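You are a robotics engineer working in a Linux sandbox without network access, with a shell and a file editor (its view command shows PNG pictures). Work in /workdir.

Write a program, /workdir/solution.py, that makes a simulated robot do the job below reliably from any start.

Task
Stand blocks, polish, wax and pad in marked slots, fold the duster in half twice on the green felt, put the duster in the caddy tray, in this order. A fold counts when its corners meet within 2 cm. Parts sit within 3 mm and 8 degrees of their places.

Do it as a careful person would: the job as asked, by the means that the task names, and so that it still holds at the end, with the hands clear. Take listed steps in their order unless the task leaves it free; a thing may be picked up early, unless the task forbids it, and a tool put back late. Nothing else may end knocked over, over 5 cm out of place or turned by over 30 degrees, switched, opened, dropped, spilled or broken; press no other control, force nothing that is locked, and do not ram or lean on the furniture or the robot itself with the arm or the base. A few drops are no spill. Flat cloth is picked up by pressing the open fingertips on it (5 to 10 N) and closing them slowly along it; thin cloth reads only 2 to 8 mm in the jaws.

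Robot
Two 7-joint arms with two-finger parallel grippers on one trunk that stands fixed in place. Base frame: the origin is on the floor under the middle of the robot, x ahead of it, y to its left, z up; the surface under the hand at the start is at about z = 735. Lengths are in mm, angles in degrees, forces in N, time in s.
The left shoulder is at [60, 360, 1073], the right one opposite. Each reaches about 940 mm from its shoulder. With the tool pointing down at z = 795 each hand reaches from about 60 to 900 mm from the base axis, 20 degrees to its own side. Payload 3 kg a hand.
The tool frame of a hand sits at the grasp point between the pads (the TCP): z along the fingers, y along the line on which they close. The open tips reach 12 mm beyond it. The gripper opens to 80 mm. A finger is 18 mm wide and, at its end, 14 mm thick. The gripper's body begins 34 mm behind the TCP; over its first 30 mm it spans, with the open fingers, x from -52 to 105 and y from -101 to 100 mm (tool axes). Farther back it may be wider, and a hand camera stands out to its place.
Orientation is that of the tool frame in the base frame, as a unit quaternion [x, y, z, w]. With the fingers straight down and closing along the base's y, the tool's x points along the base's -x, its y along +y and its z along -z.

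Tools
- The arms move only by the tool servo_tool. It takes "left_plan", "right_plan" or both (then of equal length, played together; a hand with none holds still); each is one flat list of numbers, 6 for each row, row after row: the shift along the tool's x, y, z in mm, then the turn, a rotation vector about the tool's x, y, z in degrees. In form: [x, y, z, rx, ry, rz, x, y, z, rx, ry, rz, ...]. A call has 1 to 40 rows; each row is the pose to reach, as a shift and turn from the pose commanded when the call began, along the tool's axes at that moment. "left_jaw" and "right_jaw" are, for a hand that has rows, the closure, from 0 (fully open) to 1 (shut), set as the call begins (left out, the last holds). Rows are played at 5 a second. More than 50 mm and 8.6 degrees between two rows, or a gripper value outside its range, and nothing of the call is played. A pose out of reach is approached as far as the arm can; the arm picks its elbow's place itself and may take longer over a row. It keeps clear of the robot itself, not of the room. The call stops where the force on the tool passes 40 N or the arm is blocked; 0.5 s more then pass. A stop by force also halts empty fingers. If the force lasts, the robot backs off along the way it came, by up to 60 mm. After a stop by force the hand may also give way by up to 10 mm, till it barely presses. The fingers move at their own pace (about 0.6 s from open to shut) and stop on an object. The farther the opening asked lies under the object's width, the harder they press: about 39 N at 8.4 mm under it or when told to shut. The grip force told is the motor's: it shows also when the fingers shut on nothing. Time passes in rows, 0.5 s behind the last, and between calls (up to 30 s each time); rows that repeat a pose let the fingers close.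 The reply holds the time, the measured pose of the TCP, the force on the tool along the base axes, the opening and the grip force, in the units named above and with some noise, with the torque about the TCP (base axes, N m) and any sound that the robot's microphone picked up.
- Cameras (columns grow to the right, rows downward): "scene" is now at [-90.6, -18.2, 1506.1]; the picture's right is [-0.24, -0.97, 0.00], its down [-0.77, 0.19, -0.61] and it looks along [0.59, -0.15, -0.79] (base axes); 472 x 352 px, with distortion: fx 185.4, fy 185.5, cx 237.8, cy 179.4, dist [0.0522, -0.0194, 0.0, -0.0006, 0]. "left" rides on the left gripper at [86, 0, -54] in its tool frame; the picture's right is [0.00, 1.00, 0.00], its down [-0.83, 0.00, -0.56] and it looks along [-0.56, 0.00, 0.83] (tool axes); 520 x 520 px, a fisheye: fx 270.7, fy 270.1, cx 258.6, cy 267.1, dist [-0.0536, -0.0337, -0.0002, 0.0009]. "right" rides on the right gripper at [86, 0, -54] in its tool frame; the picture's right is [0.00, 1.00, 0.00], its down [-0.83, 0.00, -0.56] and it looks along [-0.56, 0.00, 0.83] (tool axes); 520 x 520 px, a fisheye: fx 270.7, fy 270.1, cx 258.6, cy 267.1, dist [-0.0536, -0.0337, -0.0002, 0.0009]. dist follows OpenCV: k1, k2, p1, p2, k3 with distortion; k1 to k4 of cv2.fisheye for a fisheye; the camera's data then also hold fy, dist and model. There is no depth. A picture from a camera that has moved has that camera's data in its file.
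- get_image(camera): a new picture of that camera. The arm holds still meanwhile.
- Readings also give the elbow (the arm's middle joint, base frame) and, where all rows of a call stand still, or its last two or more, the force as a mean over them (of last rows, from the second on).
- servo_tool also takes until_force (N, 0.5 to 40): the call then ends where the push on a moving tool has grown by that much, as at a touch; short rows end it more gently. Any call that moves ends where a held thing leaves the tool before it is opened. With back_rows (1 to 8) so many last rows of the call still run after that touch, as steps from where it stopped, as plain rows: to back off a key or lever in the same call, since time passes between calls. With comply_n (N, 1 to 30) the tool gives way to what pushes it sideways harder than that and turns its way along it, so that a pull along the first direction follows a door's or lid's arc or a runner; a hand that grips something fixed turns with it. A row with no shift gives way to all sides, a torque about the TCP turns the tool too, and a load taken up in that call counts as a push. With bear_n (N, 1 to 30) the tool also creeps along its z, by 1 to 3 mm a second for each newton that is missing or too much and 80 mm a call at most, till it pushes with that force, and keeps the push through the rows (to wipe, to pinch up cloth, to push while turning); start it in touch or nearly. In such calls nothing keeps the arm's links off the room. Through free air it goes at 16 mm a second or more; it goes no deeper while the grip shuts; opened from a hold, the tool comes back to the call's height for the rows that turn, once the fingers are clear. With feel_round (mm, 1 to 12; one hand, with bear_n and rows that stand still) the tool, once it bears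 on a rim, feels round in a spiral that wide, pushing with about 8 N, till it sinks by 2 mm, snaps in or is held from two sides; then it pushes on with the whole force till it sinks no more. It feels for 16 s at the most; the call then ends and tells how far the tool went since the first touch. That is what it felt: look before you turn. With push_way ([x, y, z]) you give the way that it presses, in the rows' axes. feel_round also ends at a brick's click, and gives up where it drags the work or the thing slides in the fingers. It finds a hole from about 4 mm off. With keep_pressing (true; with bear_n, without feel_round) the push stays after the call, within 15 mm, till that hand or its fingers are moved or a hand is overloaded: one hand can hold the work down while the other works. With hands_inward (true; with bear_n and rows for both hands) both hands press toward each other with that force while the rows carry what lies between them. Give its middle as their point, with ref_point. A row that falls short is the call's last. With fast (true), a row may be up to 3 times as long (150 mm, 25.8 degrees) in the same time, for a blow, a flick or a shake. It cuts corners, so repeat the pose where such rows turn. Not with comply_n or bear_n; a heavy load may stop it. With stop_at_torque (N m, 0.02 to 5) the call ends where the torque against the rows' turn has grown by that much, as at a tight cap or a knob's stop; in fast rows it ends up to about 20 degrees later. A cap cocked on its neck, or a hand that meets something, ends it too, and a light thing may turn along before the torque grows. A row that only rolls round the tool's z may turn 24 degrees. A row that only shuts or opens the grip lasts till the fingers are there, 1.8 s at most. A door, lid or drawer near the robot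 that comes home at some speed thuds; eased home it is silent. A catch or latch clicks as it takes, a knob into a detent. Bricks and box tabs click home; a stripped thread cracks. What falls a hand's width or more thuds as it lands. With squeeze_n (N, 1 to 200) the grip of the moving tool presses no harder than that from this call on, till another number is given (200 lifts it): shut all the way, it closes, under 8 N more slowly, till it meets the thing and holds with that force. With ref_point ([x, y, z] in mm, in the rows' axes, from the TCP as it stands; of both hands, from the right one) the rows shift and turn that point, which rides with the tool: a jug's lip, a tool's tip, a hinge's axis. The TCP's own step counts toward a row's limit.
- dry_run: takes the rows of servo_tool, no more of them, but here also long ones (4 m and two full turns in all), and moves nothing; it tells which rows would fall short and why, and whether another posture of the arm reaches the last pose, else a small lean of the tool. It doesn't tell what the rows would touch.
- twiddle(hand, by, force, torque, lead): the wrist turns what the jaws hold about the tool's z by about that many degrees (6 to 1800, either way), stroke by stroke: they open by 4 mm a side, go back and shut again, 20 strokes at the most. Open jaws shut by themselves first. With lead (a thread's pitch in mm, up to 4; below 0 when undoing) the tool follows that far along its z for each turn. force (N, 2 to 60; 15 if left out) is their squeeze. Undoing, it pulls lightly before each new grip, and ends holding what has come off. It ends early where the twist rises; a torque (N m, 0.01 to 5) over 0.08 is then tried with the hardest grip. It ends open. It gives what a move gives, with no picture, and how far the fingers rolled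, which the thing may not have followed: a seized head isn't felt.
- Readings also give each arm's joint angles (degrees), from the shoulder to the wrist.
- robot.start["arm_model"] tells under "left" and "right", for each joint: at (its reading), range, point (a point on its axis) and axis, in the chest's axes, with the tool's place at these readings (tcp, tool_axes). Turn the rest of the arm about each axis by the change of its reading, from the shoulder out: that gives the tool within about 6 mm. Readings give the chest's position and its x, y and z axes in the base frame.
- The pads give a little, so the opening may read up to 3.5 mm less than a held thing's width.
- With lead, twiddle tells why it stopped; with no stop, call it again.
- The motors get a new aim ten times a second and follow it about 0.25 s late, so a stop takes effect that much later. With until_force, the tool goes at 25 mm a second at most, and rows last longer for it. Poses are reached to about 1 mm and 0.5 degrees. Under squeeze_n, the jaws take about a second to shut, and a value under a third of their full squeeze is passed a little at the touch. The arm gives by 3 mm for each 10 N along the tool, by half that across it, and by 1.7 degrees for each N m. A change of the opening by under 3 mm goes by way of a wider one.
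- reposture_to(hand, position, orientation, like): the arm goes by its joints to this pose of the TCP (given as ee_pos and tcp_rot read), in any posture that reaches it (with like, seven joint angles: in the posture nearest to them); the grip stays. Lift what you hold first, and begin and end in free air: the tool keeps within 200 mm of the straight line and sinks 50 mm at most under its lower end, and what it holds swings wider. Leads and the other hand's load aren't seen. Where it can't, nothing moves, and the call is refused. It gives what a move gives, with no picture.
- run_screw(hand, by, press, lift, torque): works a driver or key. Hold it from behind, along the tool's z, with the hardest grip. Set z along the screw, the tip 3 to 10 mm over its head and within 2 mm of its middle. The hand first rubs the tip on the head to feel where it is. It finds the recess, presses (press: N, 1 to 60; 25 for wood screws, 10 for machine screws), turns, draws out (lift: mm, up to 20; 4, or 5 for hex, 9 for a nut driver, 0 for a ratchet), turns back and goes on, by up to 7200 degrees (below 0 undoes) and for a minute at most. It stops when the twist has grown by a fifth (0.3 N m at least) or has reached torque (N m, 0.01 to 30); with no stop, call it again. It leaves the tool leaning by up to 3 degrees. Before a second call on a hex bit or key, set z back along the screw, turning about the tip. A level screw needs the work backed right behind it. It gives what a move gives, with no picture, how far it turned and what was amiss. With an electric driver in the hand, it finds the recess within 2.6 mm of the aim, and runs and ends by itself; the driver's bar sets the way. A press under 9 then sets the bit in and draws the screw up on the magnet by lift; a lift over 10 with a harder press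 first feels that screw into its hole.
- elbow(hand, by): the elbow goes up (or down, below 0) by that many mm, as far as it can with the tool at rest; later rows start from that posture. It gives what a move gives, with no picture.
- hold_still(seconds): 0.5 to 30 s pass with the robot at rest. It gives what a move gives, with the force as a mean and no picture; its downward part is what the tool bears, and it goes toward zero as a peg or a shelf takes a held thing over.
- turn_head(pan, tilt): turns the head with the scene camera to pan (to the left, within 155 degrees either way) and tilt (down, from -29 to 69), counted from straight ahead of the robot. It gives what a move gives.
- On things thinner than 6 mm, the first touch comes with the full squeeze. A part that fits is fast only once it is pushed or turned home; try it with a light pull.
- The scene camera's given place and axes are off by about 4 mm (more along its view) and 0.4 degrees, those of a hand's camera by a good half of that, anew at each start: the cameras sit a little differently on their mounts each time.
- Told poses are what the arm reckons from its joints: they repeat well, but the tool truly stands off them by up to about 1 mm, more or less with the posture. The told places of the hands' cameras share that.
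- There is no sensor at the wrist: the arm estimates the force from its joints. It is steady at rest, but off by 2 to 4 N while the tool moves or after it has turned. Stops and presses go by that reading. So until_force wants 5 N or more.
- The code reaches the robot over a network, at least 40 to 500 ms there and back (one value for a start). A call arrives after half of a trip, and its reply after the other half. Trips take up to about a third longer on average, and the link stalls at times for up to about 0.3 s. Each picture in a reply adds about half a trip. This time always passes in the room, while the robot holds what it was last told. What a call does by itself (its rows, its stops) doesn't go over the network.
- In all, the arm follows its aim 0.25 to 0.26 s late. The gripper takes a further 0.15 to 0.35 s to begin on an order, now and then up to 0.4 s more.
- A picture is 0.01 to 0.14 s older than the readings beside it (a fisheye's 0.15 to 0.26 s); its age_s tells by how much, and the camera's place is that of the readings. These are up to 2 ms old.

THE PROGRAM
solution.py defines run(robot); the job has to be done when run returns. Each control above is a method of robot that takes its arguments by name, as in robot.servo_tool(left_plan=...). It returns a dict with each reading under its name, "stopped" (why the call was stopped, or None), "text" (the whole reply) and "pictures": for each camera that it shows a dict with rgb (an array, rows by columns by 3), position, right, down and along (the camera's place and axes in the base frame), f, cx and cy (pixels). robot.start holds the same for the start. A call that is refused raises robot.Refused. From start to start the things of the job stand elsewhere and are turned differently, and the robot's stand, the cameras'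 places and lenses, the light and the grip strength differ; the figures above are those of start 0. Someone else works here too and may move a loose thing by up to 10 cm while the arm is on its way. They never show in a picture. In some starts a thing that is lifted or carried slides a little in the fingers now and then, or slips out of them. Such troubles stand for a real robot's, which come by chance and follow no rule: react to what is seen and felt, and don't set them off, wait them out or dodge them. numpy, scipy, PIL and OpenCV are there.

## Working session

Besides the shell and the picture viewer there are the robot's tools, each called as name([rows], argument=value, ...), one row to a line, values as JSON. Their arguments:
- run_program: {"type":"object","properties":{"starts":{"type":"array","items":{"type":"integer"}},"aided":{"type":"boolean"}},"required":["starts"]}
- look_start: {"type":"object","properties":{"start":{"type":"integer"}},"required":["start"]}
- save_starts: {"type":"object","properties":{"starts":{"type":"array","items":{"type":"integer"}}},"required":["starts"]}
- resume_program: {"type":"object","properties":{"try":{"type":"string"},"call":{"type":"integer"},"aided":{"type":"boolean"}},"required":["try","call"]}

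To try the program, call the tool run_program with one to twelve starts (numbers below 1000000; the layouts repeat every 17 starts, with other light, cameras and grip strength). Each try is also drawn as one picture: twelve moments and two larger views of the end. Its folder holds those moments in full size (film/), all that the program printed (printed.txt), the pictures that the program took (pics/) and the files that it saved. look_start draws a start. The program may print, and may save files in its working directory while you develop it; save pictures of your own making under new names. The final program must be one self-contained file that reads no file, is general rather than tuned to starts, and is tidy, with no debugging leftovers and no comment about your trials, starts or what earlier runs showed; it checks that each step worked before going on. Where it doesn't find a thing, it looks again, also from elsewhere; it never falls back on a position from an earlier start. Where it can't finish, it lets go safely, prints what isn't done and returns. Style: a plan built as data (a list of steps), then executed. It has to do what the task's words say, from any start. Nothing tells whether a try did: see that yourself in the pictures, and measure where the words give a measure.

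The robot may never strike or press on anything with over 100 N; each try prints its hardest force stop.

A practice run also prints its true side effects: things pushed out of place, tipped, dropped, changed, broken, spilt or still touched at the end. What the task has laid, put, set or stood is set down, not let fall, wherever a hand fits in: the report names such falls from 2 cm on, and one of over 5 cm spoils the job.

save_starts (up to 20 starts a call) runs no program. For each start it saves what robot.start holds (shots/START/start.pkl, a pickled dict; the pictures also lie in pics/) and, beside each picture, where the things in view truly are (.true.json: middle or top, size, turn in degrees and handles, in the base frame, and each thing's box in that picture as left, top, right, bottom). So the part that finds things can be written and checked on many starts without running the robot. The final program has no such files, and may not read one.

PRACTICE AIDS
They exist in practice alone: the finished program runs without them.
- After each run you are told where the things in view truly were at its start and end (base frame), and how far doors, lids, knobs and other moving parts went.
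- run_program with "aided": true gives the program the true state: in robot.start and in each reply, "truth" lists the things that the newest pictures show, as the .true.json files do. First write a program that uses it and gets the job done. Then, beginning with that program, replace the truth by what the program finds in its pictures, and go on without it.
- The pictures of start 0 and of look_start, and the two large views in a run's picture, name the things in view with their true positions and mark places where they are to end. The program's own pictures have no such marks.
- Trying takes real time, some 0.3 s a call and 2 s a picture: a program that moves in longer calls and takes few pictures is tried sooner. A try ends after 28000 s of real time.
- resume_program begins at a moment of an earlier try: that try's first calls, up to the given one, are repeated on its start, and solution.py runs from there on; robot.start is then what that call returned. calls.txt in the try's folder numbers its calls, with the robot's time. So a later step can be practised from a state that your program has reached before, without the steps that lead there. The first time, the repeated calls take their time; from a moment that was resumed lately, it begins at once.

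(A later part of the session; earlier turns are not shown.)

```bash
cd /workdir; cat dev/src/40_arms.py dev/src/50_bench.py
```

```text
# ---------------------------------------------------------------- the arms

HANDS = ("left", "right")
SIDE = {"left": 1.0, "right": -1.0}
OTHER = {"left": "right", "right": "left"}
SHOULDER = {hand: np.array([60.0, 360.0 * SIDE[hand], 1073.0]) for hand in HANDS}
CAMERA = np.array([86.0, 0.0, -54.0])
FINGERS_DOWN = np.diag([-1.0, 1.0, -1.0])
TIP = 12.5
FULLY_OPEN = 80.0
TRAVEL_Z = TABLE_Z + 135.0


def tool_pose(place, yaw=0.0, pitch=0.0):
    """Fingers down, the camera looking towards yaw; pitch leans the hand that way, which lifts the camera."""
    return Pose(np.array(place, float), spin(yaw) @ FINGERS_DOWN @ turn((0.0, pitch, 0.0)))


def camera_pose(eye, yaw=0.0, pitch=0.0):
    """The tool's pose that brings its camera to eye."""
    return tool_pose(eye, yaw, pitch) @ Pose(-CAMERA, np.eye(3))


def easy_yaw(hand, place):
    """The yaw in the middle of the wrist's range."""
    return heading(place - SHOULDER[hand]) - 45.0 * SIDE[hand]


def yaw_of(hand, pose):
    """The tool's yaw, counted the way round that the wrist can go."""
    easy = easy_yaw(hand, pose.place)
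    return easy + wrap(heading(pose.axes[:, 1]) - 90.0 - easy)


def stretch(hand, pose):
    """How far the wrist is from the shoulder."""
    flange = pose((0.0, 0.0, -207.0)) - SHOULDER[hand]
    return norm(flange - 88.0 * unit(flange - (flange @ pose.axes[:, 2]) * pose.axes[:, 2]))


def in_reach(hand, pose):
    return stretch(hand, pose) < 692.0 and abs(yaw_of(hand, pose) - easy_yaw(hand, pose.place)) < 152.0


def hand_boxes(opening):
    """The hand's shape in the tool's frame: the lowest and the highest corner of each of its boxes."""
    half = opening / 2
    return [((-9.5, -half - 14, -34), (9.5, half + 14, TIP)), ((-11, -half - 20, -34), (11, half + 20, -5)),
            ((-12, -half - 27, -34), (12, half + 27, -12)), ((-23, -102, -110), (23, 102, -34)),
            ((-50, -20, -110), (0, 20, -42)), ((0, -20, -90), (92, 20, -46)), ((0, -20, -90), (105, 20, -58)),
            ((-50, -95, -250), (50, 95, -105))]


@cache
def hand_points(opening):
    return np.vstack([list(itertools.product(*(np.linspace(a, b, int((b - a) / gap) + 2)
                                               for a, b, gap in zip(low, high, (16, 16, 80)))))
                      for low, high in hand_boxes(opening)])


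def hand_clearance(pose, opening, points):
    """The least distance between the points and a hand at the pose."""
    local = pose.inverse(points)
    return min(box_distance(local, *box).min(initial=100.0) for box in hand_boxes(opening))


def line(start, end, step=40.0, twist=8.0):
    """Poses from just after start to end, at most step and twist apart."""
    count = max(norm(end.place - start.place) / step, norm(turn_vector(start.axes.T @ end.axes)) / twist, 1)
    return [start.towards(end, share) for share in np.linspace(0, 1, int(np.ceil(count)) + 1)[1:]]


def swing(hand, start, end, step=40.0):
    """Like line, but turning the way round that the wrist can go."""
    first, last = yaw_of(hand, start), yaw_of(hand, end)
    unturned = Pose(end.place, spin(first - last) @ end.axes)
    lean = norm(turn_vector(start.axes.T @ unturned.axes))
    count = int(np.ceil(max(norm(end.place - start.place) / step, (abs(last - first) + lean) / 8.2, 1)))
    return [start.towards(unturned, share).nudged(np.r_[np.zeros(5), (last - first) * share])
            for share in np.linspace(0, 1, count + 1)[1:]]


class Arms:
    """Moves the hands by poses in the base frame and keeps the latest readings."""
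    ROWS = 40

    def __init__(self, robot):
        self.robot = robot
        self.readings = dict(robot.start)
        self.mount_error = {hand: np.zeros(6) for hand in HANDS}

    def pose(self, hand):
        return Pose(np.array(self.readings[f"{hand}_ee_pos"], float),
                    Rotation.from_quat(self.readings[f"{hand}_tcp_rot"]).as_matrix())

    def opening(self, hand):
        return float(self.readings[f"{hand}_width"])

    def view(self, camera, reply):
        picture = reply["pictures"][camera]
        if camera not in HANDS:
            return View(picture)
        return View(picture, self.pose(camera), self.opening(camera), self.mount_error[camera])

    def look(self, camera):
        return self.view(camera, self.robot.get_image(camera=camera))

    def servo(self, **order):
        """One call of the servo. Gives why it stopped early, or None."""
        reply = self.robot.servo_tool(**order)
        self.readings.update(reply)
        return reply["stopped"]

    def follow(self, paths, opening=None, **options):
        """Plays a list of poses for each given hand, all in the same time. Gives why it stopped early, or None."""
        count = max(map(len, paths.values()))
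        paths = {hand: self.spread([self.pose(hand), *path], count) for hand, path in paths.items()}
        for first in range(0, count, self.ROWS):
            order = dict(options)
            for hand, path in paths.items():
                order[f"{hand}_plan"] = self.rows(*path[first:first + 1 + self.ROWS])
                if opening is not None:
                    order[f"{hand}_jaw"] = float(np.clip(1 - opening / FULLY_OPEN, 0.0, 1.0))
            stopped = self.servo(**order)
            if stopped:
                return stopped
        return None

    @staticmethod
    def rows(start, *path):
        return [float(n) for row in map(start.inverse.__matmul__, path) for n in (*row.place, *turn_vector(row.axes))]

    def can_reach(self, hand, goal):
        path = self.spread([self.pose(hand), *swing(hand, self.pose(hand), goal)], 12)
        return "every row is in reach" in self.robot.dry_run(**{f"{hand}_plan": self.rows(*path)})["text"]

    @staticmethod
    def spread(path, count):
        """The same path in count steps."""
        marks = np.linspace(0, len(path) - 1, count + 1)[:-1]
        return [path[int(mark)].towards(path[int(mark) + 1], mark % 1) for mark in marks] + path[-1:]

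    def move(self, goals, step=40.0, opening=None, **options):
        """Moves each given hand straight to its goal and lets it come to rest."""
        paths = {hand: swing(hand, self.pose(hand), goal, step) for hand, goal in goals.items()}
        count = max(map(len, paths.values()))
        return self.follow({hand: self.spread([self.pose(hand), *path], count)[1:] + path[-1:]
                            for hand, path in paths.items()}, opening, **options)

    def travel(self, goals, opening=None):
        """Takes empty hands to their goals, first rising clear of everything on the table."""
        low = {hand: self.pose(hand).at_height(TRAVEL_Z) for hand in goals if self.pose(hand).place[2] < TRAVEL_Z - 5}
        if low:
            self.move(low)
        for _ in range(2):
            self.move(goals, 45.0, opening)
            short = [hand for hand, goal in goals.items() if not self.is_at(hand, goal)]
            if not short:
                return True
            for hand in short:
                self.unwind(hand)
        return False

    def is_at(self, hand, goal):
        off = goal.inverse @ self.pose(hand)
        return norm(off.place) < 8.0 and norm(turn_vector(off.axes)) < 3.0

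    def touch(self, hand, goal, force=7.0, step=5.0):
        """Moves slowly towards the goal; tells whether the hand met something on the way."""
        return bool(self.follow({hand: line(self.pose(hand), goal, step)}, until_force=force))

    def grip(self, hands, opening, rows=1, **options):
        return self.follow({hand: [self.pose(hand)] * rows for hand in hands}, opening, **options)

    def let_go(self, hand):
        """Sets down whatever the jaws hold, opens them and lifts the hand clear."""
        if self.opening(hand) > 0.8 and self.readings[f"{hand}_grip_force"] > 2.0:
            self.touch(hand, self.pose(hand).at_height(TABLE_Z + TIP), 6.0)
            self.grip([hand], self.opening(hand) + 22.0)
        self.move({hand: self.pose(hand).at_height(max(self.pose(hand).place[2], TRAVEL_Z))}, 20.0)

    def trim(self, hand, goal):
        """Brings the hand to the goal as nearly as its joints allow."""
        for _ in range(5):
            self.move({hand: goal}, 10.0)
            off = self.pose(hand).place - goal.place
            if norm(off[:2]) < 0.3 and abs(off[2]) < 1.0:
                return

    def unwind(self, hand):
        """Brings an empty arm back into its plain posture, elbow up, high over the table."""
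        self.move({hand: self.pose(hand).at_height(max(self.pose(hand).place[2], TABLE_Z + 270))})
        goal = tool_pose(at(SHOULDER[hand] + (400, 0, 0), TABLE_Z + 290))
        try:
            self.readings.update(self.robot.reposture_to(
                hand=hand, position=goal.place.tolist(), like=[0, -15, 0, 140, 0, 55, 0],
                orientation=Rotation.from_matrix(goal.axes).as_quat().tolist()))
        except self.robot.Refused as refusal:
            print(f"The {hand} arm keeps its posture: {refusal}")

    def is_wound_up(self, hand):
        return abs(self.readings[f"{hand}_joint angles"][2]) > 75.0

    def park(self, *hands):
        """Takes hands to their own sides, out of each other's way and clear of the work."""
        goals = {hand: tool_pose((420.0, 540.0 * SIDE[hand], TABLE_Z + 270)) for hand in hands}
        away = {hand: goal for hand, goal in goals.items() if not self.is_at(hand, goal)}
        if away:
            self.travel(away)

    def make_room_for(self, hand):
        if self.pose(OTHER[hand]).place[1] * SIDE[hand] > (-250.0 if hand == "left" else -500.0):
            self.park(OTHER[hand])
        if self.is_wound_up(hand):
            self.unwind(hand)
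# ---------------------------------------------------------------- what is where

FOUND, SURE = 0.25, 0.42  # the likeness from which a part counts as seen, and as seen for certain


class Relief:
    """The heights of all that stands on the table, on a grid of spots."""
    CELL = 4.0

    def __init__(self, spots, clouds):
        self.origin, self.ground, self.top = spots[0, 0, :2], spots[..., 2], spots[..., 2].copy()
        for cloud in clouds:
            np.maximum.at(self.top, self.cells(cloud), cloud[:, 2])

    def cells(self, points, every=1):
        cells = np.clip((points[..., :2] - self.origin) / self.CELL + 0.5, 0, np.subtract(self.top.shape, 1))
        return tuple(np.moveaxis(cells.astype(int) // every, -1, 0))

    def widened(self, margin):
        return cv2.dilate(self.top, cv2.getStructuringElement(cv2.MORPH_ELLIPSE, (2 * int(margin / self.CELL) + 1,) * 2))

    def depth_within(self, points):
        """How far inside the hull of the points each spot lies."""
        mask = np.zeros(self.top.shape, np.uint8)
        cv2.fillConvexPoly(mask, cv2.convexHull(np.column_stack(self.cells(points)[::-1]).astype(np.int32)), 1)
        return ndimage.distance_transform_edt(mask) * self.CELL

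    def route(self, start, end, step, floor, pits):
        """Points, a step apart, of a short way within the hull of the floor that keeps off tall things and pits."""
        inside = self.depth_within(np.vstack([floor[:, :2], start[:2] + 45 * way(np.arange(0, 360, 45))]))
        cost = (1 + 5 * ramp(inside, 60, 0) + 50 * (inside == 0) + 4 * sum(self.depth_within(pit) > 0 for pit in pits)
                + sum(self.widened(margin) - self.ground for margin in (20, 32, 44, 56)) / 30)[::3, ::3]
        moves = list(itertools.product((-1, 0, 1), repeat=2))
        left = np.full(cost.shape, np.inf)
        left[self.cells(end, 3)] = 0.0
        for _ in range(sum(cost.shape)):
            left[1:-1, 1:-1] = np.min([np.roll(left, m, (0, 1)) + cost * np.hypot(*m) for m in moves], 0)[1:-1, 1:-1]
        cells = [np.array(self.cells(start, 3))]
        while 0 < left[tuple(cells[-1])] < np.inf:
            cells.append(min(cells[-1] + moves, key=lambda cell: left[tuple(cell)]))
        points = np.vstack([start[:2], self.origin + (np.array(cells)[1:-1] * 3 + 1) * self.CELL, end[:2]])
        for _ in range(4):
            points[1:-1] = (points[:-2] + points[1:-1] + points[2:]) / 3
        along = np.r_[0.0, np.cumsum(norm(np.diff(points, axis=0)))]
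        marks = np.linspace(0, along[-1], int(along[-1] / step) + 2)
        return np.column_stack([np.interp(marks, along, coordinate) for coordinate in points.T])


class Bench:
    """Where the felt, the caddy and the parts are, as last seen."""

    def __init__(self, arms):
        self.arms = arms
        self.felt = self.caddy = None
        self.slots = {}
        self.poses = {}
        self.unseen = set()
        self.ends_known = set()
        self.duster = np.zeros((0, 3))

    def find_furniture(self):
        """Finds the felt and the caddy, and measures the right camera's mounting against the caddy."""
        arms = self.arms
        views = [arms.view(camera, arms.robot.start) for camera in arms.robot.start["pictures"]]
        for x, y in ((None, None), (330, 330), (480, 200), (380, 520)):
            if x:
                arms.travel({hand: camera_pose((x, y * SIDE[hand], TABLE_Z + 430), 0, 15) for hand in HANDS})
                views = [arms.look(camera) for camera in ("scene", *HANDS)]
            self.felt, self.caddy = find_felt(views), Caddy.find(views)
            if self.felt and self.caddy and self.measure_caddy():
                return
        raise StepFailed("the felt and the caddy were not both found")

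    def measure_caddy(self):
        arms = self.arms
        arms.make_room_for("right")
        views = [self.view_from("right", self.caddy, eye, yaw, pitch) for eye, yaw, pitch in
                 (((-130, 0, 190), 0, 20), ((-80, 70, 160), -70, 0), ((-80, -70, 160), 80, 0))]
        pose, mount_error, support = Caddy.calibrate(views, Caddy.find(views) or self.caddy)
        if support < 0.6:
            return False
        self.caddy, arms.mount_error["right"] = pose, mount_error
        self.slots = Caddy.read_labels(views, pose, PARTS)
        return True

    def view_from(self, hand, frame, eye, yaw=0.0, pitch=15.0):
        """A picture from a place given in a frame on the table."""
        self.arms.travel({hand: frame @ camera_pose(eye, yaw, pitch)}, FULLY_OPEN)
        return self.arms.look(hand)

    def ground(self, points):
        """The points, brought to the height of what lies under them: table, felt, caddy or tray."""
        on_felt, on_caddy = (frame.inverse(at(points, 0.0))[..., :2] for frame in (self.felt, self.caddy))
        return at(points, np.select(
            [(abs(on_caddy - Caddy.TRAY[:2]) < Caddy.TRAY_SIZE / 2).all(-1), (abs(on_caddy) < Caddy.SIZE / 2).all(-1),
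             (abs(on_felt) < FELT_SIDE / 2).all(-1)], [Caddy.TOP_Z + Caddy.TRAY[2], Caddy.TOP_Z, FELT_Z], TABLE_Z))

    def spots(self, middle, half_x, half_y):
        return self.ground(middle[:2] + grid(np.arange(-half_x, half_x, 4), np.arange(-half_y, half_y, 4)))

    def seat(self, part):
        """The pose of the part when it stands in its slot."""
        return self.caddy @ Pose(at(self.slots[part.name], -Caddy.SLOT_DEPTH), np.eye(3))

    def is_seated(self, part):
        pose = self.poses.get(part)
        return bool(pose) and pose.tilt < 6 and norm(pose.place - self.seat(part).place) < 5.0

    def clouds(self, but=None):
        return {part: pose(part.skin) for part, pose in self.poses.items() if part is not but}

    def relief(self):
        spots = self.spots(self.felt.place, 420, 640)
        tray = self.caddy(at(Caddy.TRAY[:2] + grid(*(np.arange(-half, half, 3) for half in Caddy.TRAY_SIZE / 2)), 0.0))
        return Relief(spots, [*self.clouds().values(), self.duster + 30 * UP, tray.reshape(-1, 3)])

    def route(self, relief, start, end, step):
        floor = np.vstack([self.felt(rectangle_edges(0.0, FELT_SIDE)[:, :3]),
                           self.caddy(rectangle_edges(0.0, Caddy.SIZE)[:, :3])])
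        pits = [self.caddy(at(middle + 32 * way(np.arange(0, 360, 45)), 0.0)) for middle in self.slots.values()]
        return relief.route(start, end, step, floor, pits)

    def fits(self, hand, tool, opening):
        """Whether the hand can be there: within reach, off the ground, and with the wrist over the table."""
        if not in_reach(hand, tool) or self.felt.inverse(tool((0, 0, -310)))[0] > 320:
            return False
        points = tool(hand_points(opening))
        return (points - self.ground(points))[:, 2].min() > 2.0

    def clear_for(self, view, part, place):
        """Where the picture isn't taken up by other parts that are nearer than the place."""
        far = norm((place - view.eye.place)[:2])
        return view.clear_of(cloud for cloud in self.clouds(but=part).values()
                             if norm((cloud.mean(0) - view.eye.place)[:2]) < far and norm(cloud.mean(0) - place) < 150)

    def survey(self):
        """Looks over the table for all loose parts, from further places while one isn't seen."""
        rounds = [[("left", (-150, 290, 290)), ("left", (20, 220, 290)), ("right", (-90, 40, 280))],
                  [("right", (-110, -300, 290)), ("right", (10, -130, 260))],
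                  [("right", (40, 100, 210)), ("left", (-180, 170, 210)), ("left", (-30, 360, 210))]]
        missing = [part for part in PARTS if not self.is_seated(part)]
        spots, views = self.spots(self.felt.place, 360, 520), []
        for part in missing:
            self.poses.pop(part, None)
        for stations in rounds:
            for hand, eye in stations:
                self.arms.make_room_for(hand)
                views.append(self.view_from(hand, self.felt, eye))
            for rests, part in itertools.product((1, None), missing):
                if part not in self.poses:
                    self.search(part, views, spots, rests, 0.5 if rests else FOUND if stations is rounds[-1] else SURE)
            self.unseen = set(PARTS) - set(self.poses)
            if not self.unseen:
                break
        self.duster = duster_cloud(views, spots, self.clouds().values())

    def search(self, part, views, spots, rests=None, enough=SURE):
        """Looks for a part in the pictures and notes its pose. With rests=1, only for one that is upright."""
        pose, score = part.search(views, [view.clear for view in views], spots, part.rests[:rests])
        clears = [self.clear_for(view, part, pose.place) for view in views]
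        score = max(score, part.agreement(views, clears, pose))
        if not rests and 0.1 < score < 0.5:
            leaning, leaning_score = part.lean(views, clears, pose)
            if leaning_score > 1.25 * score and abs(wrap(leaning.tilt, 90)) > 6:
                pose, score = leaning, leaning_score
        crowded = any(norm((cloud - pose(part.skin).mean(0))).min() < 8 for cloud in self.clouds(but=part).values())
        if score > enough and not crowded:
            self.poses[part] = pose
            self.ends_known.discard(part)

    def tell_ends(self, block):
        """Looks at an end of a fallen block, to learn which of the two is its printed top."""
        pose = self.poses[block]
        ways = [pose, pose @ Pose(block.height * UP, turn((0, 180, 0)))]
        looks = [(hand, camera_pose(at(way_up(150 * UP), TRAVEL_Z + 65), yaw, 12.0), i)
                 for hand in HANDS for i, way_up in enumerate(ways)
                 for yaw in heading(-way_up.axes[:, 2]) + np.array([-50, 0, 50])]
        hand, tool, i = min(looks, key=lambda look: 1000 * (not in_reach(*look[:2])) + abs(stretch(*look[:2]) - 480)
                            + abs(yaw_of(*look[:2])))
        self.arms.make_room_for(hand)
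        self.arms.travel({hand: tool}, FULLY_OPEN)
        view = self.arms.look(hand)
        seen, _ = block.fit([view], [self.clear_for(view, block, pose.place)], ways[i], (5, 5, 0, 0, 0, 6))
        self.poses[block] = ways[i if block.shows_print(view, seen) else 1 - i]
        self.ends_known.add(block)

    def recheck(self, part, view):
        """Corrects a loose part's pose from a close picture, or forgets it if the part is not about there."""
        pose = self.poses.pop(part)
        clears = [self.clear_for(view, part, pose.place)]
        pose, _ = part.fit([view], clears, pose, (5, 5, 0, 0, 0, 6), reaches=(12, 8, 5, 3))
        pose, support = part.fit([view], clears, pose, (2, 2, 0.5, 1, 1, 2), reaches=(4, 2.5))
        if support > 0.5 and part.agreement([view], clears, pose) > FOUND:
            self.poses[part] = pose
        else:
            self.search(part, [view], self.spots(pose.place, 130, 130))

    def recheck_around(self, target, view):
        """Rechecks a part and those of its loose neighbours that the picture shows well."""
        middle = self.poses[target].place
        for part, pose in list(self.poses.items()):
            near = norm(pose.place - middle) < 130 and not self.is_seated(part)
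            if part is target or near and sample(self.clear_for(view, part, pose.place),
                                                 view.project(pose(part.skin))).mean() > 0.9:
                self.recheck(part, view)

    def track_caddy(self, view, held=()):
        """Corrects the caddy's pose, and that of the parts in it, from a picture. Tells whether it was seen."""
        seated = [part for part in PARTS if self.is_seated(part)]
        hidden_by = [cloud[cloud[:, 2] > Caddy.TOP_Z - 4] for part, cloud in self.clouds().items() if part in seated]
        pose, support = Caddy.track(view, self.caddy, [*hidden_by, *held])
        if support < 0.6:
            pose, support = Caddy.track(view, Caddy.find([view]) or self.caddy, held)
            support *= 1 + 0.07 * len(seated)
        if support < 0.6:
            return False
        self.caddy = pose
        self.poses.update({part: self.seat(part) for part in seated})
        return True

    def check_seated(self, part, view):
        """Looks whether the part stands at the bottom of its slot, and notes it if so."""
        self.poses[part] = self.seat(part)
        self.track_caddy(view)
        seat = self.poses.pop(part)
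        sunk = view.silhouette(seat(part.skin[part.skin[:, 2] > Caddy.SLOT_DEPTH + 3]))
        clears = [self.clear_for(view, part, seat.place) * cv2.dilate(sunk, np.ones((9, 9), np.uint8))]
        pose, _ = part.fit([view], clears, seat, (1, 1, 3, 1, 1, 1))
        if norm(pose.place - seat.place) < 4.0 and part.agreement([view], clears, pose) > FOUND:
            self.poses[part] = seat


def duster_cloud(views, spots, parts):
    """Points of the duster: where all pictures that see a point show yellow, away from the parts."""
    points = at(spots[::2, ::2].reshape(-1, 3), TABLE_Z + 12)
    for view in views:
        pixels = view.project(points)
        points = points[sample(view.colour("yellow"), pixels) + 0.5 > sample(view.clear, pixels)]
    points = points[sum(sample(view.clear, view.project(points)) for view in views) > 1.5]
    for cloud in parts:
        points = points[norm((points - cloud.mean(0))[:, :2]) > 28]
    return np.vstack([points, points + 25 * UP])
```

```bash
cd /workdir; cat dev/src/60_outline.py dev/src/62_cloth_hands.py
```

```text
# ---------------------------------------------------------------- seeing the duster

DUSTER_SIDE = 290.0


def fit_line(points):
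    """A point and the direction, from the first towards the last, of the line that most of the points lie on."""
    weights = np.ones(len(points))
    for scale in (12.0, 6.0, 3.0, 2.0, 2.0):
        middle = np.average(points, 0, weights)
        along = np.linalg.svd((points - middle) * np.sqrt(weights)[:, None], full_matrices=False)[2][0]
        weights = 1 / (1 + ((points - middle) @ across(along) / scale) ** 2) ** 2
    return middle, along * np.sign(along @ (points[-1] - points[0]))


def crossing(first, second):
    (start, along), (other, other_along) = first, second
    return start + along * ((other - start) @ across(other_along)) / (along @ across(other_along) + 1e-9)


@dataclass
class Corner:
    tip: np.ndarray
    inward: np.ndarray
    angle: float
    sharpness: float  # 1 where two straight edges meet in a point

    @property
    def likeness(self):
        """How much it looks like one of the cloth's own corners, from 0 to 1."""
        return self.sharpness * ramp(self.angle, 135, 100) * ramp(self.angle, -10, 80)

    def inside(self, depth):
        return self.tip + self.inward * depth


class Outline:
    """The duster's outline on the table, from pictures taken above it."""
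    CELL = 2.0

    def __init__(self, views, spots, hidden_by=()):
        self.origin = spots[0, 0, :2]
        yellow, warmth = np.full((2, *spots.shape[:2]), np.inf)
        for view in views:
            pixels = view.project(spots)
            unseen = np.where(sample(view.clear_of(hidden_by), pixels) > 0.9, 0.0, np.inf)
            yellow = np.minimum(yellow, sample(view.colour("yellow"), pixels) + unseen)
            warmth = np.minimum(warmth, sample(view.rgb @ np.float32((1, 0, -1)), pixels) + unseen)
        seen = np.isfinite(yellow)
        self.shade = sample(views[-1].tones[..., 0], views[-1].project(spots))
        self.warmth = np.where(seen, warmth, 0.0).astype(np.float32)
        patches, _ = ndimage.label(ndimage.binary_opening(seen & (yellow > 0.5)))
        self.mask = ndimage.binary_fill_holes(patches == 1 + np.bincount(patches.ravel(), minlength=2)[1:].argmax())
        self.points = spots[self.mask][:, :2]
        self.share = len(self.points) * (self.CELL / DUSTER_SIDE) ** 2
        self.is_whole = self.share > 0.1 and (ndimage.binary_dilation(self.mask, iterations=2) & ~seen).sum() < 25

    @cached_property
    def rim(self):
        """Points round the outline, anticlockwise and 2 mm apart, where the colour is halfway to the ground's."""
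        def evened(ring):
            ring = ndimage.gaussian_filter1d(ring, 1.0, axis=0, mode="wrap")
            along = np.r_[0.0, np.cumsum(norm(np.diff(ring, axis=0)))]
            return np.column_stack([np.interp(np.arange(0, along[-1], 2.0), along, values) for values in ring.T])

        contours, _ = cv2.findContours(self.mask.astype(np.uint8), cv2.RETR_EXTERNAL, cv2.CHAIN_APPROX_NONE)
        rim = evened(self.origin + contours[0][:, 0, ::-1] * self.CELL)
        inward = across(unit(np.roll(rim, -3, 0) - np.roll(rim, 3, 0)))
        cuts = self.read(self.warmth, rim[:, None] + np.arange(-5.5, 6.0)[:, None] * inward[:, None])
        ground, cloth = cuts[:, :1], cuts[:, -1:]
        shifts = np.where(cloth[:, 0] > ground[:, 0] + 20, 6.0 - ramp(cuts, ground, cloth + 1e-3).sum(1), 0.0)
        return evened(rim + shifts[:, None] * inward)

    def read(self, plan, points):
        return sample(plan, ((np.asarray(points)[..., :2] - self.origin) / self.CELL)[..., ::-1])

    @cached_property
    def depths(self):
        inside, outside = (ndimage.distance_transform_edt(mask) for mask in (self.mask, ~self.mask))
        return ((inside - outside) * self.CELL).astype(np.float32)

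    def depth(self, points):
        """How far inside the outline the points lie; below 0 outside it."""
        return self.read(self.depths, points)

    @cached_property
    def creases(self):
        """How sharply the shade changes at each spot of the cloth, from 0 to 1."""
        steepness = ndimage.gaussian_gradient_magnitude(self.shade, 0.8) / self.CELL
        return (ramp(steepness, 0.004, 0.03) * (self.depths > 6)).astype(np.float32)

    def corner_at(self, index):
        edges = [fit_line(np.take(self.rim, index + side * np.arange(4, 24), 0, mode="wrap")) for side in (1, -1)]
        (_, ahead), (_, behind) = edges
        angle, point = (heading(behind) - heading(ahead)) % 360, crossing(*edges)
        blunt = norm(point - self.rim[index]) * np.sin(np.radians(angle / 2))
        return Corner(point if blunt < 4.0 else self.rim[index], way(heading(ahead) + angle / 2), angle, ramp(blunt, 11, 3))

    @cached_property
    def corners(self):
        def angles(reach):
            ahead, behind = (np.roll(self.rim, side * reach, 0) - self.rim for side in (-1, 1))
            return np.degrees(np.arctan2((across(ahead) * behind).sum(1), (ahead * behind).sum(1))) % 360

        blunt = (angles(7) + angles(20)) / 2
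        tips = (blunt == ndimage.minimum_filter1d(blunt, 25, mode="wrap")) & (blunt < 148)
        return [self.corner_at(index) for index in np.flatnonzero(tips | (blunt == blunt.min()))]

    def quad(self, facing):
        """The four corners that span the largest area, anticlockwise from the side that looks most towards facing."""
        def area(corners):
            tips = np.array([corner.tip for corner in corners])
            return (across(tips) * np.roll(tips, -1, 0)).sum()

        corners = max(itertools.combinations_with_replacement(self.corners, 4), key=area)
        first = max(range(4), key=lambda i: across(unit(corners[i].tip - corners[i - 3].tip)) @ way(facing))
        return corners[first:] + corners[:first]

    def on_rim(self, point):
        """The point, moved square to the outline till it lies on it."""
        nearest = norm(self.rim - point).argmin()
        middle, along = fit_line(np.take(self.rim, nearest + np.arange(-14, 15), 0, mode="wrap"))
        return middle + along * ((point - middle) @ along)

    def is_straight(self, start, end, within=13.0):
        return abs(self.depth(np.linspace(start, end, 30))).max() < within

    @cached_property
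    def near_edge(self):
        """The left and the right corner of the side that faces the robot, if that looks like an edge of the cloth."""
        left, right = self.quad(180)[:2]
        edge, shortest = right.tip - left.tip, 0.7 if self.share > 0.6 else 0.93
        likely = (min(left.likeness, right.likeness) > 0.6 and shortest < norm(edge) / DUSTER_SIDE < 1.08
                  and abs(wrap(heading(edge) + 90)) < 50 and self.is_straight(left.tip, right.tip, 20.0))
        return (left, right) if likely else None

    def rung(self, distance):
        """The points of the left and the right side that lie so far from the corners of the near edge."""
        ends = []
        for corner, onward in zip(self.near_edge, (-1, 1)):
            side = np.roll(self.rim, -norm(self.rim - corner.tip).argmin(), 0)[::onward]
            point = side[(norm(side - corner.tip) > distance).argmax()]
            ends.append(corner.tip + unit(point - corner.tip) * distance)
        return np.array(ends)

    @property
    def is_flat(self):
        """Whether the cloth lies open, but for a narrow hem at its far edge."""
        return bool(self.near_edge) and self.share > 0.76 and all(
            abs(norm(np.subtract(*self.rung(distance))) - DUSTER_SIDE) < 11 for distance in (20, 80, 145, 190, 232))

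    def is_rectangle(self, facing, width, depth):
        """Whether it has four straight sides with lengths within these ranges: across facing, and along it."""
        tips = [corner.tip for corner in self.quad(facing)]
        return all(self.is_straight(tips[i], tips[i - 3]) and low < norm(tips[i] - tips[i - 3]) < high
                   for i, (low, high) in enumerate((width, depth, width, depth)))
# ---------------------------------------------------------------- holding cloth

def hand_pair(middle, z, gap, axis=-90.0, pitch=0.0):
    """Both tools back to back on a line that runs from the left one towards axis, their jaws closing across it."""
    return {hand: tool_pose(at(middle[:2] - SIDE[hand] * gap / 2 * way(axis), z), axis + 90 - 90 * SIDE[hand], pitch)
            for hand in HANDS}


class ClothHands:
    """Takes hold of cloth, moves it and lets it go. Tools are given as a pose for each hand that takes part."""
    OPENING = 44.0

    def __init__(self, arms, bench):
        self.arms, self.bench = arms, bench

    def holds(self, hand):
        return 1.1 < self.arms.opening(hand) < 16.0

    def holders(self):
        return [hand for hand in HANDS if self.holds(hand)]

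    def span(self):
        """The middle between the hands, how far they are apart and the heading from the left to the right one."""
        left, right = (self.arms.pose(hand).place for hand in HANDS)
        return (left + right) / 2, norm((right - left)[:2]), heading(right - left)

    def hovering(self, tool, gap):
        """The tool's pose with the fingertips that far over the ground."""
        tips = tool(at(grid((-9, 9), (-36, 0, 36)), TIP))
        return tool.shifted((gap + (self.bench.ground(tips) - tips)[..., 2].max()) * UP)

    def has_room(self, hand, tool):
        tool, parts = self.hovering(tool, 4.0), np.vstack([*self.bench.clouds().values()])
        return self.bench.fits(hand, tool, self.OPENING) and hand_clearance(tool, self.OPENING, parts) > 12.0

    def reach(self, tools, gap):
        """Brings open hands over their places, each from its own side, and down to gap. Tells if they got there."""
        arms = self.arms
        apart = np.subtract(*(tools.get(hand, arms.pose(hand)).place[:2] for hand in HANDS))
        aside = at(unit(apart), 0.0) * max(270.0 - norm(apart), 0.0) / len(tools)
        above = {hand: tool.at_height(TRAVEL_Z) for hand, tool in tools.items()}
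        if not arms.travel({hand: tool.shifted(SIDE[hand] * aside) for hand, tool in above.items()}, self.OPENING):
            return False
        arms.follow({hand: line(arms.pose(hand), above[hand]) + line(above[hand], self.hovering(tool, gap + 24), 25.0)
                     + [self.hovering(tool, gap + extra) for extra in (12, 4, 0, 0)]
                     for hand, tool in tools.items()}, squeeze_n=200)
        return all(arms.is_at(hand, self.hovering(tool, gap)) for hand, tool in tools.items())

    def shut(self, hands):
        self.arms.grip(hands, 5.0)
        self.arms.grip(hands, 0.0, 4)
        return all(map(self.holds, hands))

    def pinch(self, tools):
        """Presses the open fingertips on flat cloth and closes them bit by bit. Tells whether all hands hold it."""
        arms = self.arms
        if not self.reach(tools, 5.0):
            return False
        misread = max(-np.dot(arms.readings[f"{hand}_contact_force"], tool.axes[:, 2]) for hand, tool in tools.items())
        for press, widths in ((6.0, (36, 29, 22)), (8.0, (36, 29, 22, 15)), (9.0, (36, 29, 22, 15, 8))):
            press += float(np.clip(misread, 0.0, 4.0))
            arms.grip(tools, None, 5, bear_n=press)
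            for width in widths:
                arms.grip(tools, width, bear_n=press)
            arms.move({hand: arms.pose(hand).shifted(5.0 * UP) for hand in tools})
            if self.shut(tools):
                return True
            tools = {hand: self.hovering(tool, 8.0) for hand, tool in tools.items() if not self.holds(hand)}
            arms.move(tools)
            arms.grip(tools, self.OPENING)
        return False

    def clamp(self, hand, tool, gap):
        """Shuts the jaws on a ridge of the cloth without pressing on it. Tells whether they hold it."""
        return self.reach({hand: tool}, gap) and self.shut([hand])

    def carry(self, tools, step=15.0):
        """Moves hands that hold the cloth. Tells whether they all got there with it."""
        for _ in range(4):
            stopped = self.arms.move(tools, step)
            if not stopped or not all(map(self.holds, tools)):
                break
        return not stopped and all(map(self.holds, tools))

    def tauten(self):
        """Draws the hands apart till the cloth pulls on them, and eases off. Gives how far apart they are then."""
        middle, _, axis = self.span()
        self.arms.move(hand_pair(middle, middle[2], 1.22 * DUSTER_SIDE, axis), 2.5, until_force=5.0)
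        gap = self.span()[1] - 5.0
        self.arms.move(hand_pair(middle, middle[2], gap, axis))
        return gap

    def lay(self, tools_at, drop):
        """Lays cloth that hangs down by drop, drawing it along. tools_at(distance, z) gives the poses that far on."""
        return all(self.carry(tools_at(distance, FELT_Z + height), step)
                   for distance, height, step in ((0, drop + 12, 15), (70, drop - 37, 10), (drop + 35, 19, 12)))

    def release(self, hands, onward=(0.0, 0.0)):
        """Opens the jaws and lifts them out with a stroke onward, which tips over what they held."""
        arms = self.arms
        arms.grip(hands, max(20.0, *map(arms.opening, hands)), 3)
        aside = {hand: arms.pose(hand).shifted(at(onward, 19.0)) for hand in hands}
        arms.follow({hand: line(arms.pose(hand), tool, 8.0) + line(tool, tool.at_height(max(tool.place[2], TRAVEL_Z)), 25.0)
                     for hand, tool in aside.items()})
```

```bash
cd /workdir; cat dev/src/65_duster.py dev/src/90_plan.py
```

```text
# ---------------------------------------------------------------- folding the duster

class Folder:
    """Spreads the duster on the felt, folds it and puts it away.

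    For a fold, both hands lift the cloth by its middle line, so that the halves hang level, and lay it down again.
    """
    HALF = DUSTER_SIDE / 2
    FIRST_FOLD, SECOND_FOLD = 55.0, -35.0  # where each fold is laid to face, so that the arms have room for the next step

    def __init__(self, arms, bench):
        self.arms, self.bench, self.hands = arms, bench, ClothHands(arms, bench)
        self.misses = []

    def spot(self, x, y):
        return self.bench.felt((x, y, 0.0))[:2]

    def stand_by(self, hand):
        self.arms.travel({hand: tool_pose((420, 470 * SIDE[hand] - 80, TABLE_Z + 250))})

    def outline(self, views):
        bench = self.bench
        spots = bench.ground(bench.felt.place[:2] + grid(np.arange(-300, 400, 2), np.arange(-520, 460, 2)))
        return Outline(views, spots + 2 * UP, bench.clouds().values())

    def look(self):
        """The duster's outline as a free hand sees it, from further places while it isn't seen whole."""
        bench, views = self.bench, []
        for holder in self.hands.holders():
            outline = self.outline([bench.view_from(OTHER[holder], bench.felt, (-70, 25 - 70 * SIDE[holder], 330))])
            if outline.share > 0.1:
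                return outline
            self.hands.release([holder])
        for hand, eye in (("right", (-10, 20, 340)), ("left", (150, 230, 330)), ("right", (20, -260, 330))):
            self.stand_by(OTHER[hand])
            views.append(bench.view_from(hand, bench.felt, eye, pitch=12.0))
            outline = self.outline(views)
            if outline.is_whole and norm(outline.points.mean(0) - self.spot(*eye[:2])) < 200:
                break
        if outline.share < 0.05:
            raise StepFailed("the duster is nowhere to be seen")
        return outline

    def spread(self):
        """Lays the duster out flat: hung up and laid down, it trails a corner, which the other hand takes next."""
        hands, trail = self.hands, None
        for _ in range(14):
            outline, held = self.look(), hands.holders()
            if outline.near_edge and held:
                hands.release(held, -30 * trail)
                continue
            if outline.is_flat:
                return
            choices = self.corner_pinches(outline, held[0], trail) if held else self.first_pinches(outline)
            tools = self.best_of(choices)
            if not tools or not hands.pinch(tools):
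                self.misses += [tool.place[:2] for tool in tools.values()]
                hands.release(list(tools) or HANDS)
            elif len(hands.holders()) < 2 or (trail := self.stretch_out(held or HANDS)) is None:
                trail = self.draw_out()
        raise StepFailed("the duster would not lie flat")

    def first_pinches(self, outline):
        """Merits and tools: both corners of the near edge, or a smooth place of the rim."""
        if outline.near_edge:
            left, right = (corner.inside(40.0) for corner in outline.near_edge)
            yield 0.5, hand_pair((left + right) / 2, 0.0, norm(right - left), heading(right - left))
        rim = outline.rim
        for point, along in zip(rim[::4], unit(np.roll(rim, -14, 0) - np.roll(rim, 14, 0))[::4]):
            tool = tool_pose(at(point + 19 * across(along), 0.0), wrap(heading(along) + 90, 180))
            patch = tool(at(grid(np.arange(-15, 16, 5), np.arange(-35, 36, 5)), 0.0))
            merit = (min(outline.depth(patch[3]).min(), 10) / 10 - 1 - 4 * outline.read(outline.creases, patch).mean()
                     - (point[0] - rim[:, 0].min()) / 150)
            yield from ((merit, {"left": tool}), (merit - 0.5, {"right": tool}))

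    def corner_pinches(self, outline, holder, trail):
        """Merits and tools for the free hand: corners that trail, and lie about a side's length from the holder or more."""
        for corner, depth in itertools.product(outline.corners, (40.0, 52.0, 30.0)):
            to_holder = self.arms.pose(holder).place[:2] - corner.inside(depth)
            if norm(to_holder) > 165:
                merit = corner.likeness + (corner.tip @ trail - 0.4 * abs(norm(to_holder) - 230) - abs(depth - 40)) / 40
                yield merit, {OTHER[holder]: tool_pose(at(corner.inside(depth), 0.0), heading(to_holder))}

    def best_of(self, choices):
        """The best tools that the arms can get to, avoiding places where a pinch has missed."""
        def merit(choice):
            return choice[0] - sum(norm(tool.place[:2] - miss) < 9.0 for tool in choice[1].values() for miss in self.misses)

        roomy = (tools for _, tools in sorted(choices, key=merit, reverse=True)
                 if all(self.hands.has_room(hand, tool) for hand, tool in tools.items()))
        for tools in itertools.islice(roomy, 6):
            if not self.hands.holders():
                for hand in set(HANDS) - set(tools):
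                    self.stand_by(hand)
                return tools
            if all(self.arms.can_reach(hand, tool.at_height(TRAVEL_Z)) for hand, tool in tools.items()):
                return tools
        return {}

    def stretch_out(self, leaving):
        """Lays the cloth down taut between both hands; the leaving ones let go. Gives the way that it trails, or None."""
        hands = self.hands
        middle, gap, axis = hands.span()
        if not (hands.carry(hand_pair(middle, FELT_Z + 150, gap, axis))
                and hands.carry(hand_pair(self.spot(-150, 25), FELT_Z + 310, gap), 20.0)):
            return None
        gap = hands.tauten()
        # Held across rather than by an edge, it is laid aslant, to trail towards the hand that comes free.
        end, drop, towards = ((self.spot(155, 25), 270.0, 0.0) if gap < 0.9 * DUSTER_SIDE else
                              (self.spot(125, 32), 240.0, -25.0 * SIDE[leaving[0]]))
        if not hands.lay(lambda far, z: hand_pair(end + (far - drop - 35) * way(towards), z, gap, towards - 90), drop):
            return None
        hands.release(leaving, 30 * way(towards))
        return -way(towards)

    def draw_out(self):
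        """Hangs up the cloth by the hand that holds it, if any, and lays it out long. Gives the way that it trails."""
        arms, hands = self.arms, self.hands
        hand = (hands.holders() or HANDS)[0]
        start, towards = {"left": ((-90, -70), 90.0), "right": ((-150, 150), -43.0)}[hand]
        hands.release([OTHER[hand]])
        self.back_off(OTHER[hand])

        def tools_at(distance, z):
            return {hand: tool_pose(at(self.spot(*start) + distance * way(towards), z), towards + 180)}

        lifted = arms.pose(hand).at_height(max(arms.pose(hand).place[2], FELT_Z + 260))
        if not (hands.holds(hand) and hands.carry({hand: lifted}, 20.0)
                and hands.carry(tools_at(0, FELT_Z + 410), 25.0) and hands.lay(tools_at, 375.0)):
            hands.release([hand])
        return -way(towards)

    def back_off(self, hand):
        """Takes an empty hand straight away from the other one, then to its own side."""
        _, gap, axis = self.hands.span()
        if gap < 260:
            self.arms.move({hand: self.arms.pose(hand).shifted(at(way(axis), 0.0) * SIDE[hand] * (gap - 260))})
        self.stand_by(hand)

    def set_down(self):
        """Lays the cloth down if a hand holds it, and lets go."""
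        if any(self.arms.pose(hand).place[2] > FELT_Z + 32 for hand in self.hands.holders()):
            self.draw_out()
        self.hands.release(HANDS)
        self.back_off("left")

    def hang_and_lay(self, gap, facing, pitch=0.0):
        """Lifts the cloth by the line between the hands and lays it down doubled. Tells whether they kept hold."""
        hands = self.hands

        def tools_at(distance, z):
            return hand_pair(self.spot(0, 15) + (distance - 105) * way(facing), z, gap, facing - 90, pitch)

        middle, _, axis = hands.span()
        if not (hands.carry(hand_pair(middle, FELT_Z + 120, gap, axis, pitch))
                and hands.carry(tools_at(0, FELT_Z + 185)) and hands.lay(tools_at, self.HALF)):
            return False
        hands.release(HANDS, 35 * way(facing))
        self.back_off("left")
        return True

    def fold_once(self):
        outline = self.look()
        if not outline.is_flat:
            raise StepFailed("the duster no longer lies flat")
        left, right = map(outline.on_rim, outline.rung(self.HALF))
        gap = norm(right - left) - 17.0
        tools = hand_pair((left + right) / 2, 0.0, gap, heading(right - left))
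        if not (self.hands.pinch(tools) and self.hang_and_lay(gap + 4.0, self.FIRST_FOLD)):
            raise StepFailed("the hands did not keep hold of the duster")
        if not self.look().is_rectangle(self.FIRST_FOLD, (275, 310), (135, 156)):
            raise StepFailed("the corners of the first fold do not meet")

    def fold_twice(self):
        """Drawn along by the middle of its fold, the cloth rises in a ridge of both layers, for the other hand to take."""
        hands, outline = self.hands, self.look()
        tips = np.array([corner.tip for corner in outline.quad(self.FIRST_FOLD)])
        outward = -across(unit(tips[1] + tips[2] - tips[0] - tips[3]))
        fold, gap, pitch = outline.on_rim(tips.mean(0) + outward * self.HALF / 2), 122.0, -12.0

        def tool(hand, drawn):
            return hand_pair(fold + outward * (drawn - 11.0 - gap / 2), FELT_Z + 27, gap, heading(-outward), pitch)[hand]

        self.stand_by("right")
        if not (hands.pinch({"left": tool("left", 0)})
                and all(hands.carry({"left": tool("left", drawn)}, 8.0) for drawn in (0, 36))
                and hands.clamp("right", tool("right", 36), 8.0)
                and self.hang_and_lay(gap + 2.0, self.SECOND_FOLD, pitch)):
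            raise StepFailed("the hands did not keep hold of the duster")
        if not self.is_quartered(self.look()):
            raise StepFailed("the corners of the second fold do not meet")

    def is_quartered(self, outline):
        return outline.is_rectangle(self.SECOND_FOLD, (125, 162), (125, 162))

    def look_into_tray(self):
        self.stand_by("left")
        view = self.bench.view_from("right", self.bench.caddy, (10, 0, 260), pitch=10.0)
        self.bench.track_caddy(view)
        return self.outline([view])

    def put_away(self):
        """Takes the duster by its raised fold and draws it, low, over the rim into the tray."""
        hands = self.hands
        self.look_into_tray()
        outline, tray = self.look(), self.bench.caddy @ Pose(Caddy.TRAY, np.eye(3))
        first, second = (corner.tip for corner in outline.quad(self.SECOND_FOLD)[:2])
        fold, yaw = outline.on_rim((first + second) / 2), heading(second - first)

        def tool(beyond, z=0.0):
            return tool_pose(at(fold + beyond * way(yaw - 90), z), yaw)

        if hands.reach({"right": tool(0)}, 6.0):
            for beyond, width, gap in ((-8.5, 22, 6), (-11.5, 14, 7), (-14.5, 5, 8)):
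                self.arms.move({"right": hands.hovering(tool(beyond), gap)}, 10.0, width)
        route = [tool(10, FELT_Z + 48), *(tray @ tool_pose((0, y, z)) for y, z in ((170, 59), (60, 59), (-10, 44), (-65, 21)))]
        if hands.shut(["right"]) and all(hands.carry({"right": pose}, 14.0) for pose in route):
            hands.release(["right"], -20 * tray.axes[:2, 1])
        else:
            self.set_down()
        outline = self.look_into_tray()
        inside = (abs(tray.inverse(at(outline.points, 0.0))[:, :2]) < Caddy.TRAY_SIZE / 2).all()
        if not (outline.share > 0.2 and inside and self.is_quartered(outline)):
            raise StepFailed("the duster does not lie folded in the tray")
# ---------------------------------------------------------------- the plan

@dataclass
class Step:
    name: str
    action: Callable[[], None]  # checks its own result and raises StepFailed where that is amiss
    back: int = 0               # how many steps before it have to be done again after it has failed


def build_plan(bench, stander, folder):
    return [
        Step("find the felt and the caddy", bench.find_furniture),
        Step("stand the sanding blocks in their slots", partial(stander.stand, BLOCKS)),
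        *(Step(f"stand the {part.name} in its slot", partial(stander.stand, [part])) for part in (POLISH, WAX, PAD)),
        Step("spread the duster on the felt", folder.spread),
        Step("fold the duster in half", folder.fold_once, back=1),
        Step("fold the duster in half again", folder.fold_twice, back=2),
        Step("put the duster in the tray", folder.put_away, back=3),
    ]


def execute(plan, recover, retries=6):
    """Does the steps in their order, going back after a failure. Gives the steps that are left undone."""
    index = 0
    while index < len(plan) and retries >= 0:
        step = plan[index]
        try:
            step.action()
            print(f"Done: {step.name}.")
            index += 1
        except StepFailed as failure:
            print(f"Failed to {step.name}: {failure}.")
            recover()
            index, retries = index - step.back, retries - 1
    return plan[index:]


def run(robot):
    arms = Arms(robot)
    bench = Bench(arms)
    folder = Folder(arms, bench)
    for step in execute(build_plan(bench, Stander(arms, bench), folder), folder.set_down):
        print(f"Not done: {step.name}.")
    arms.park(*HANDS)
```

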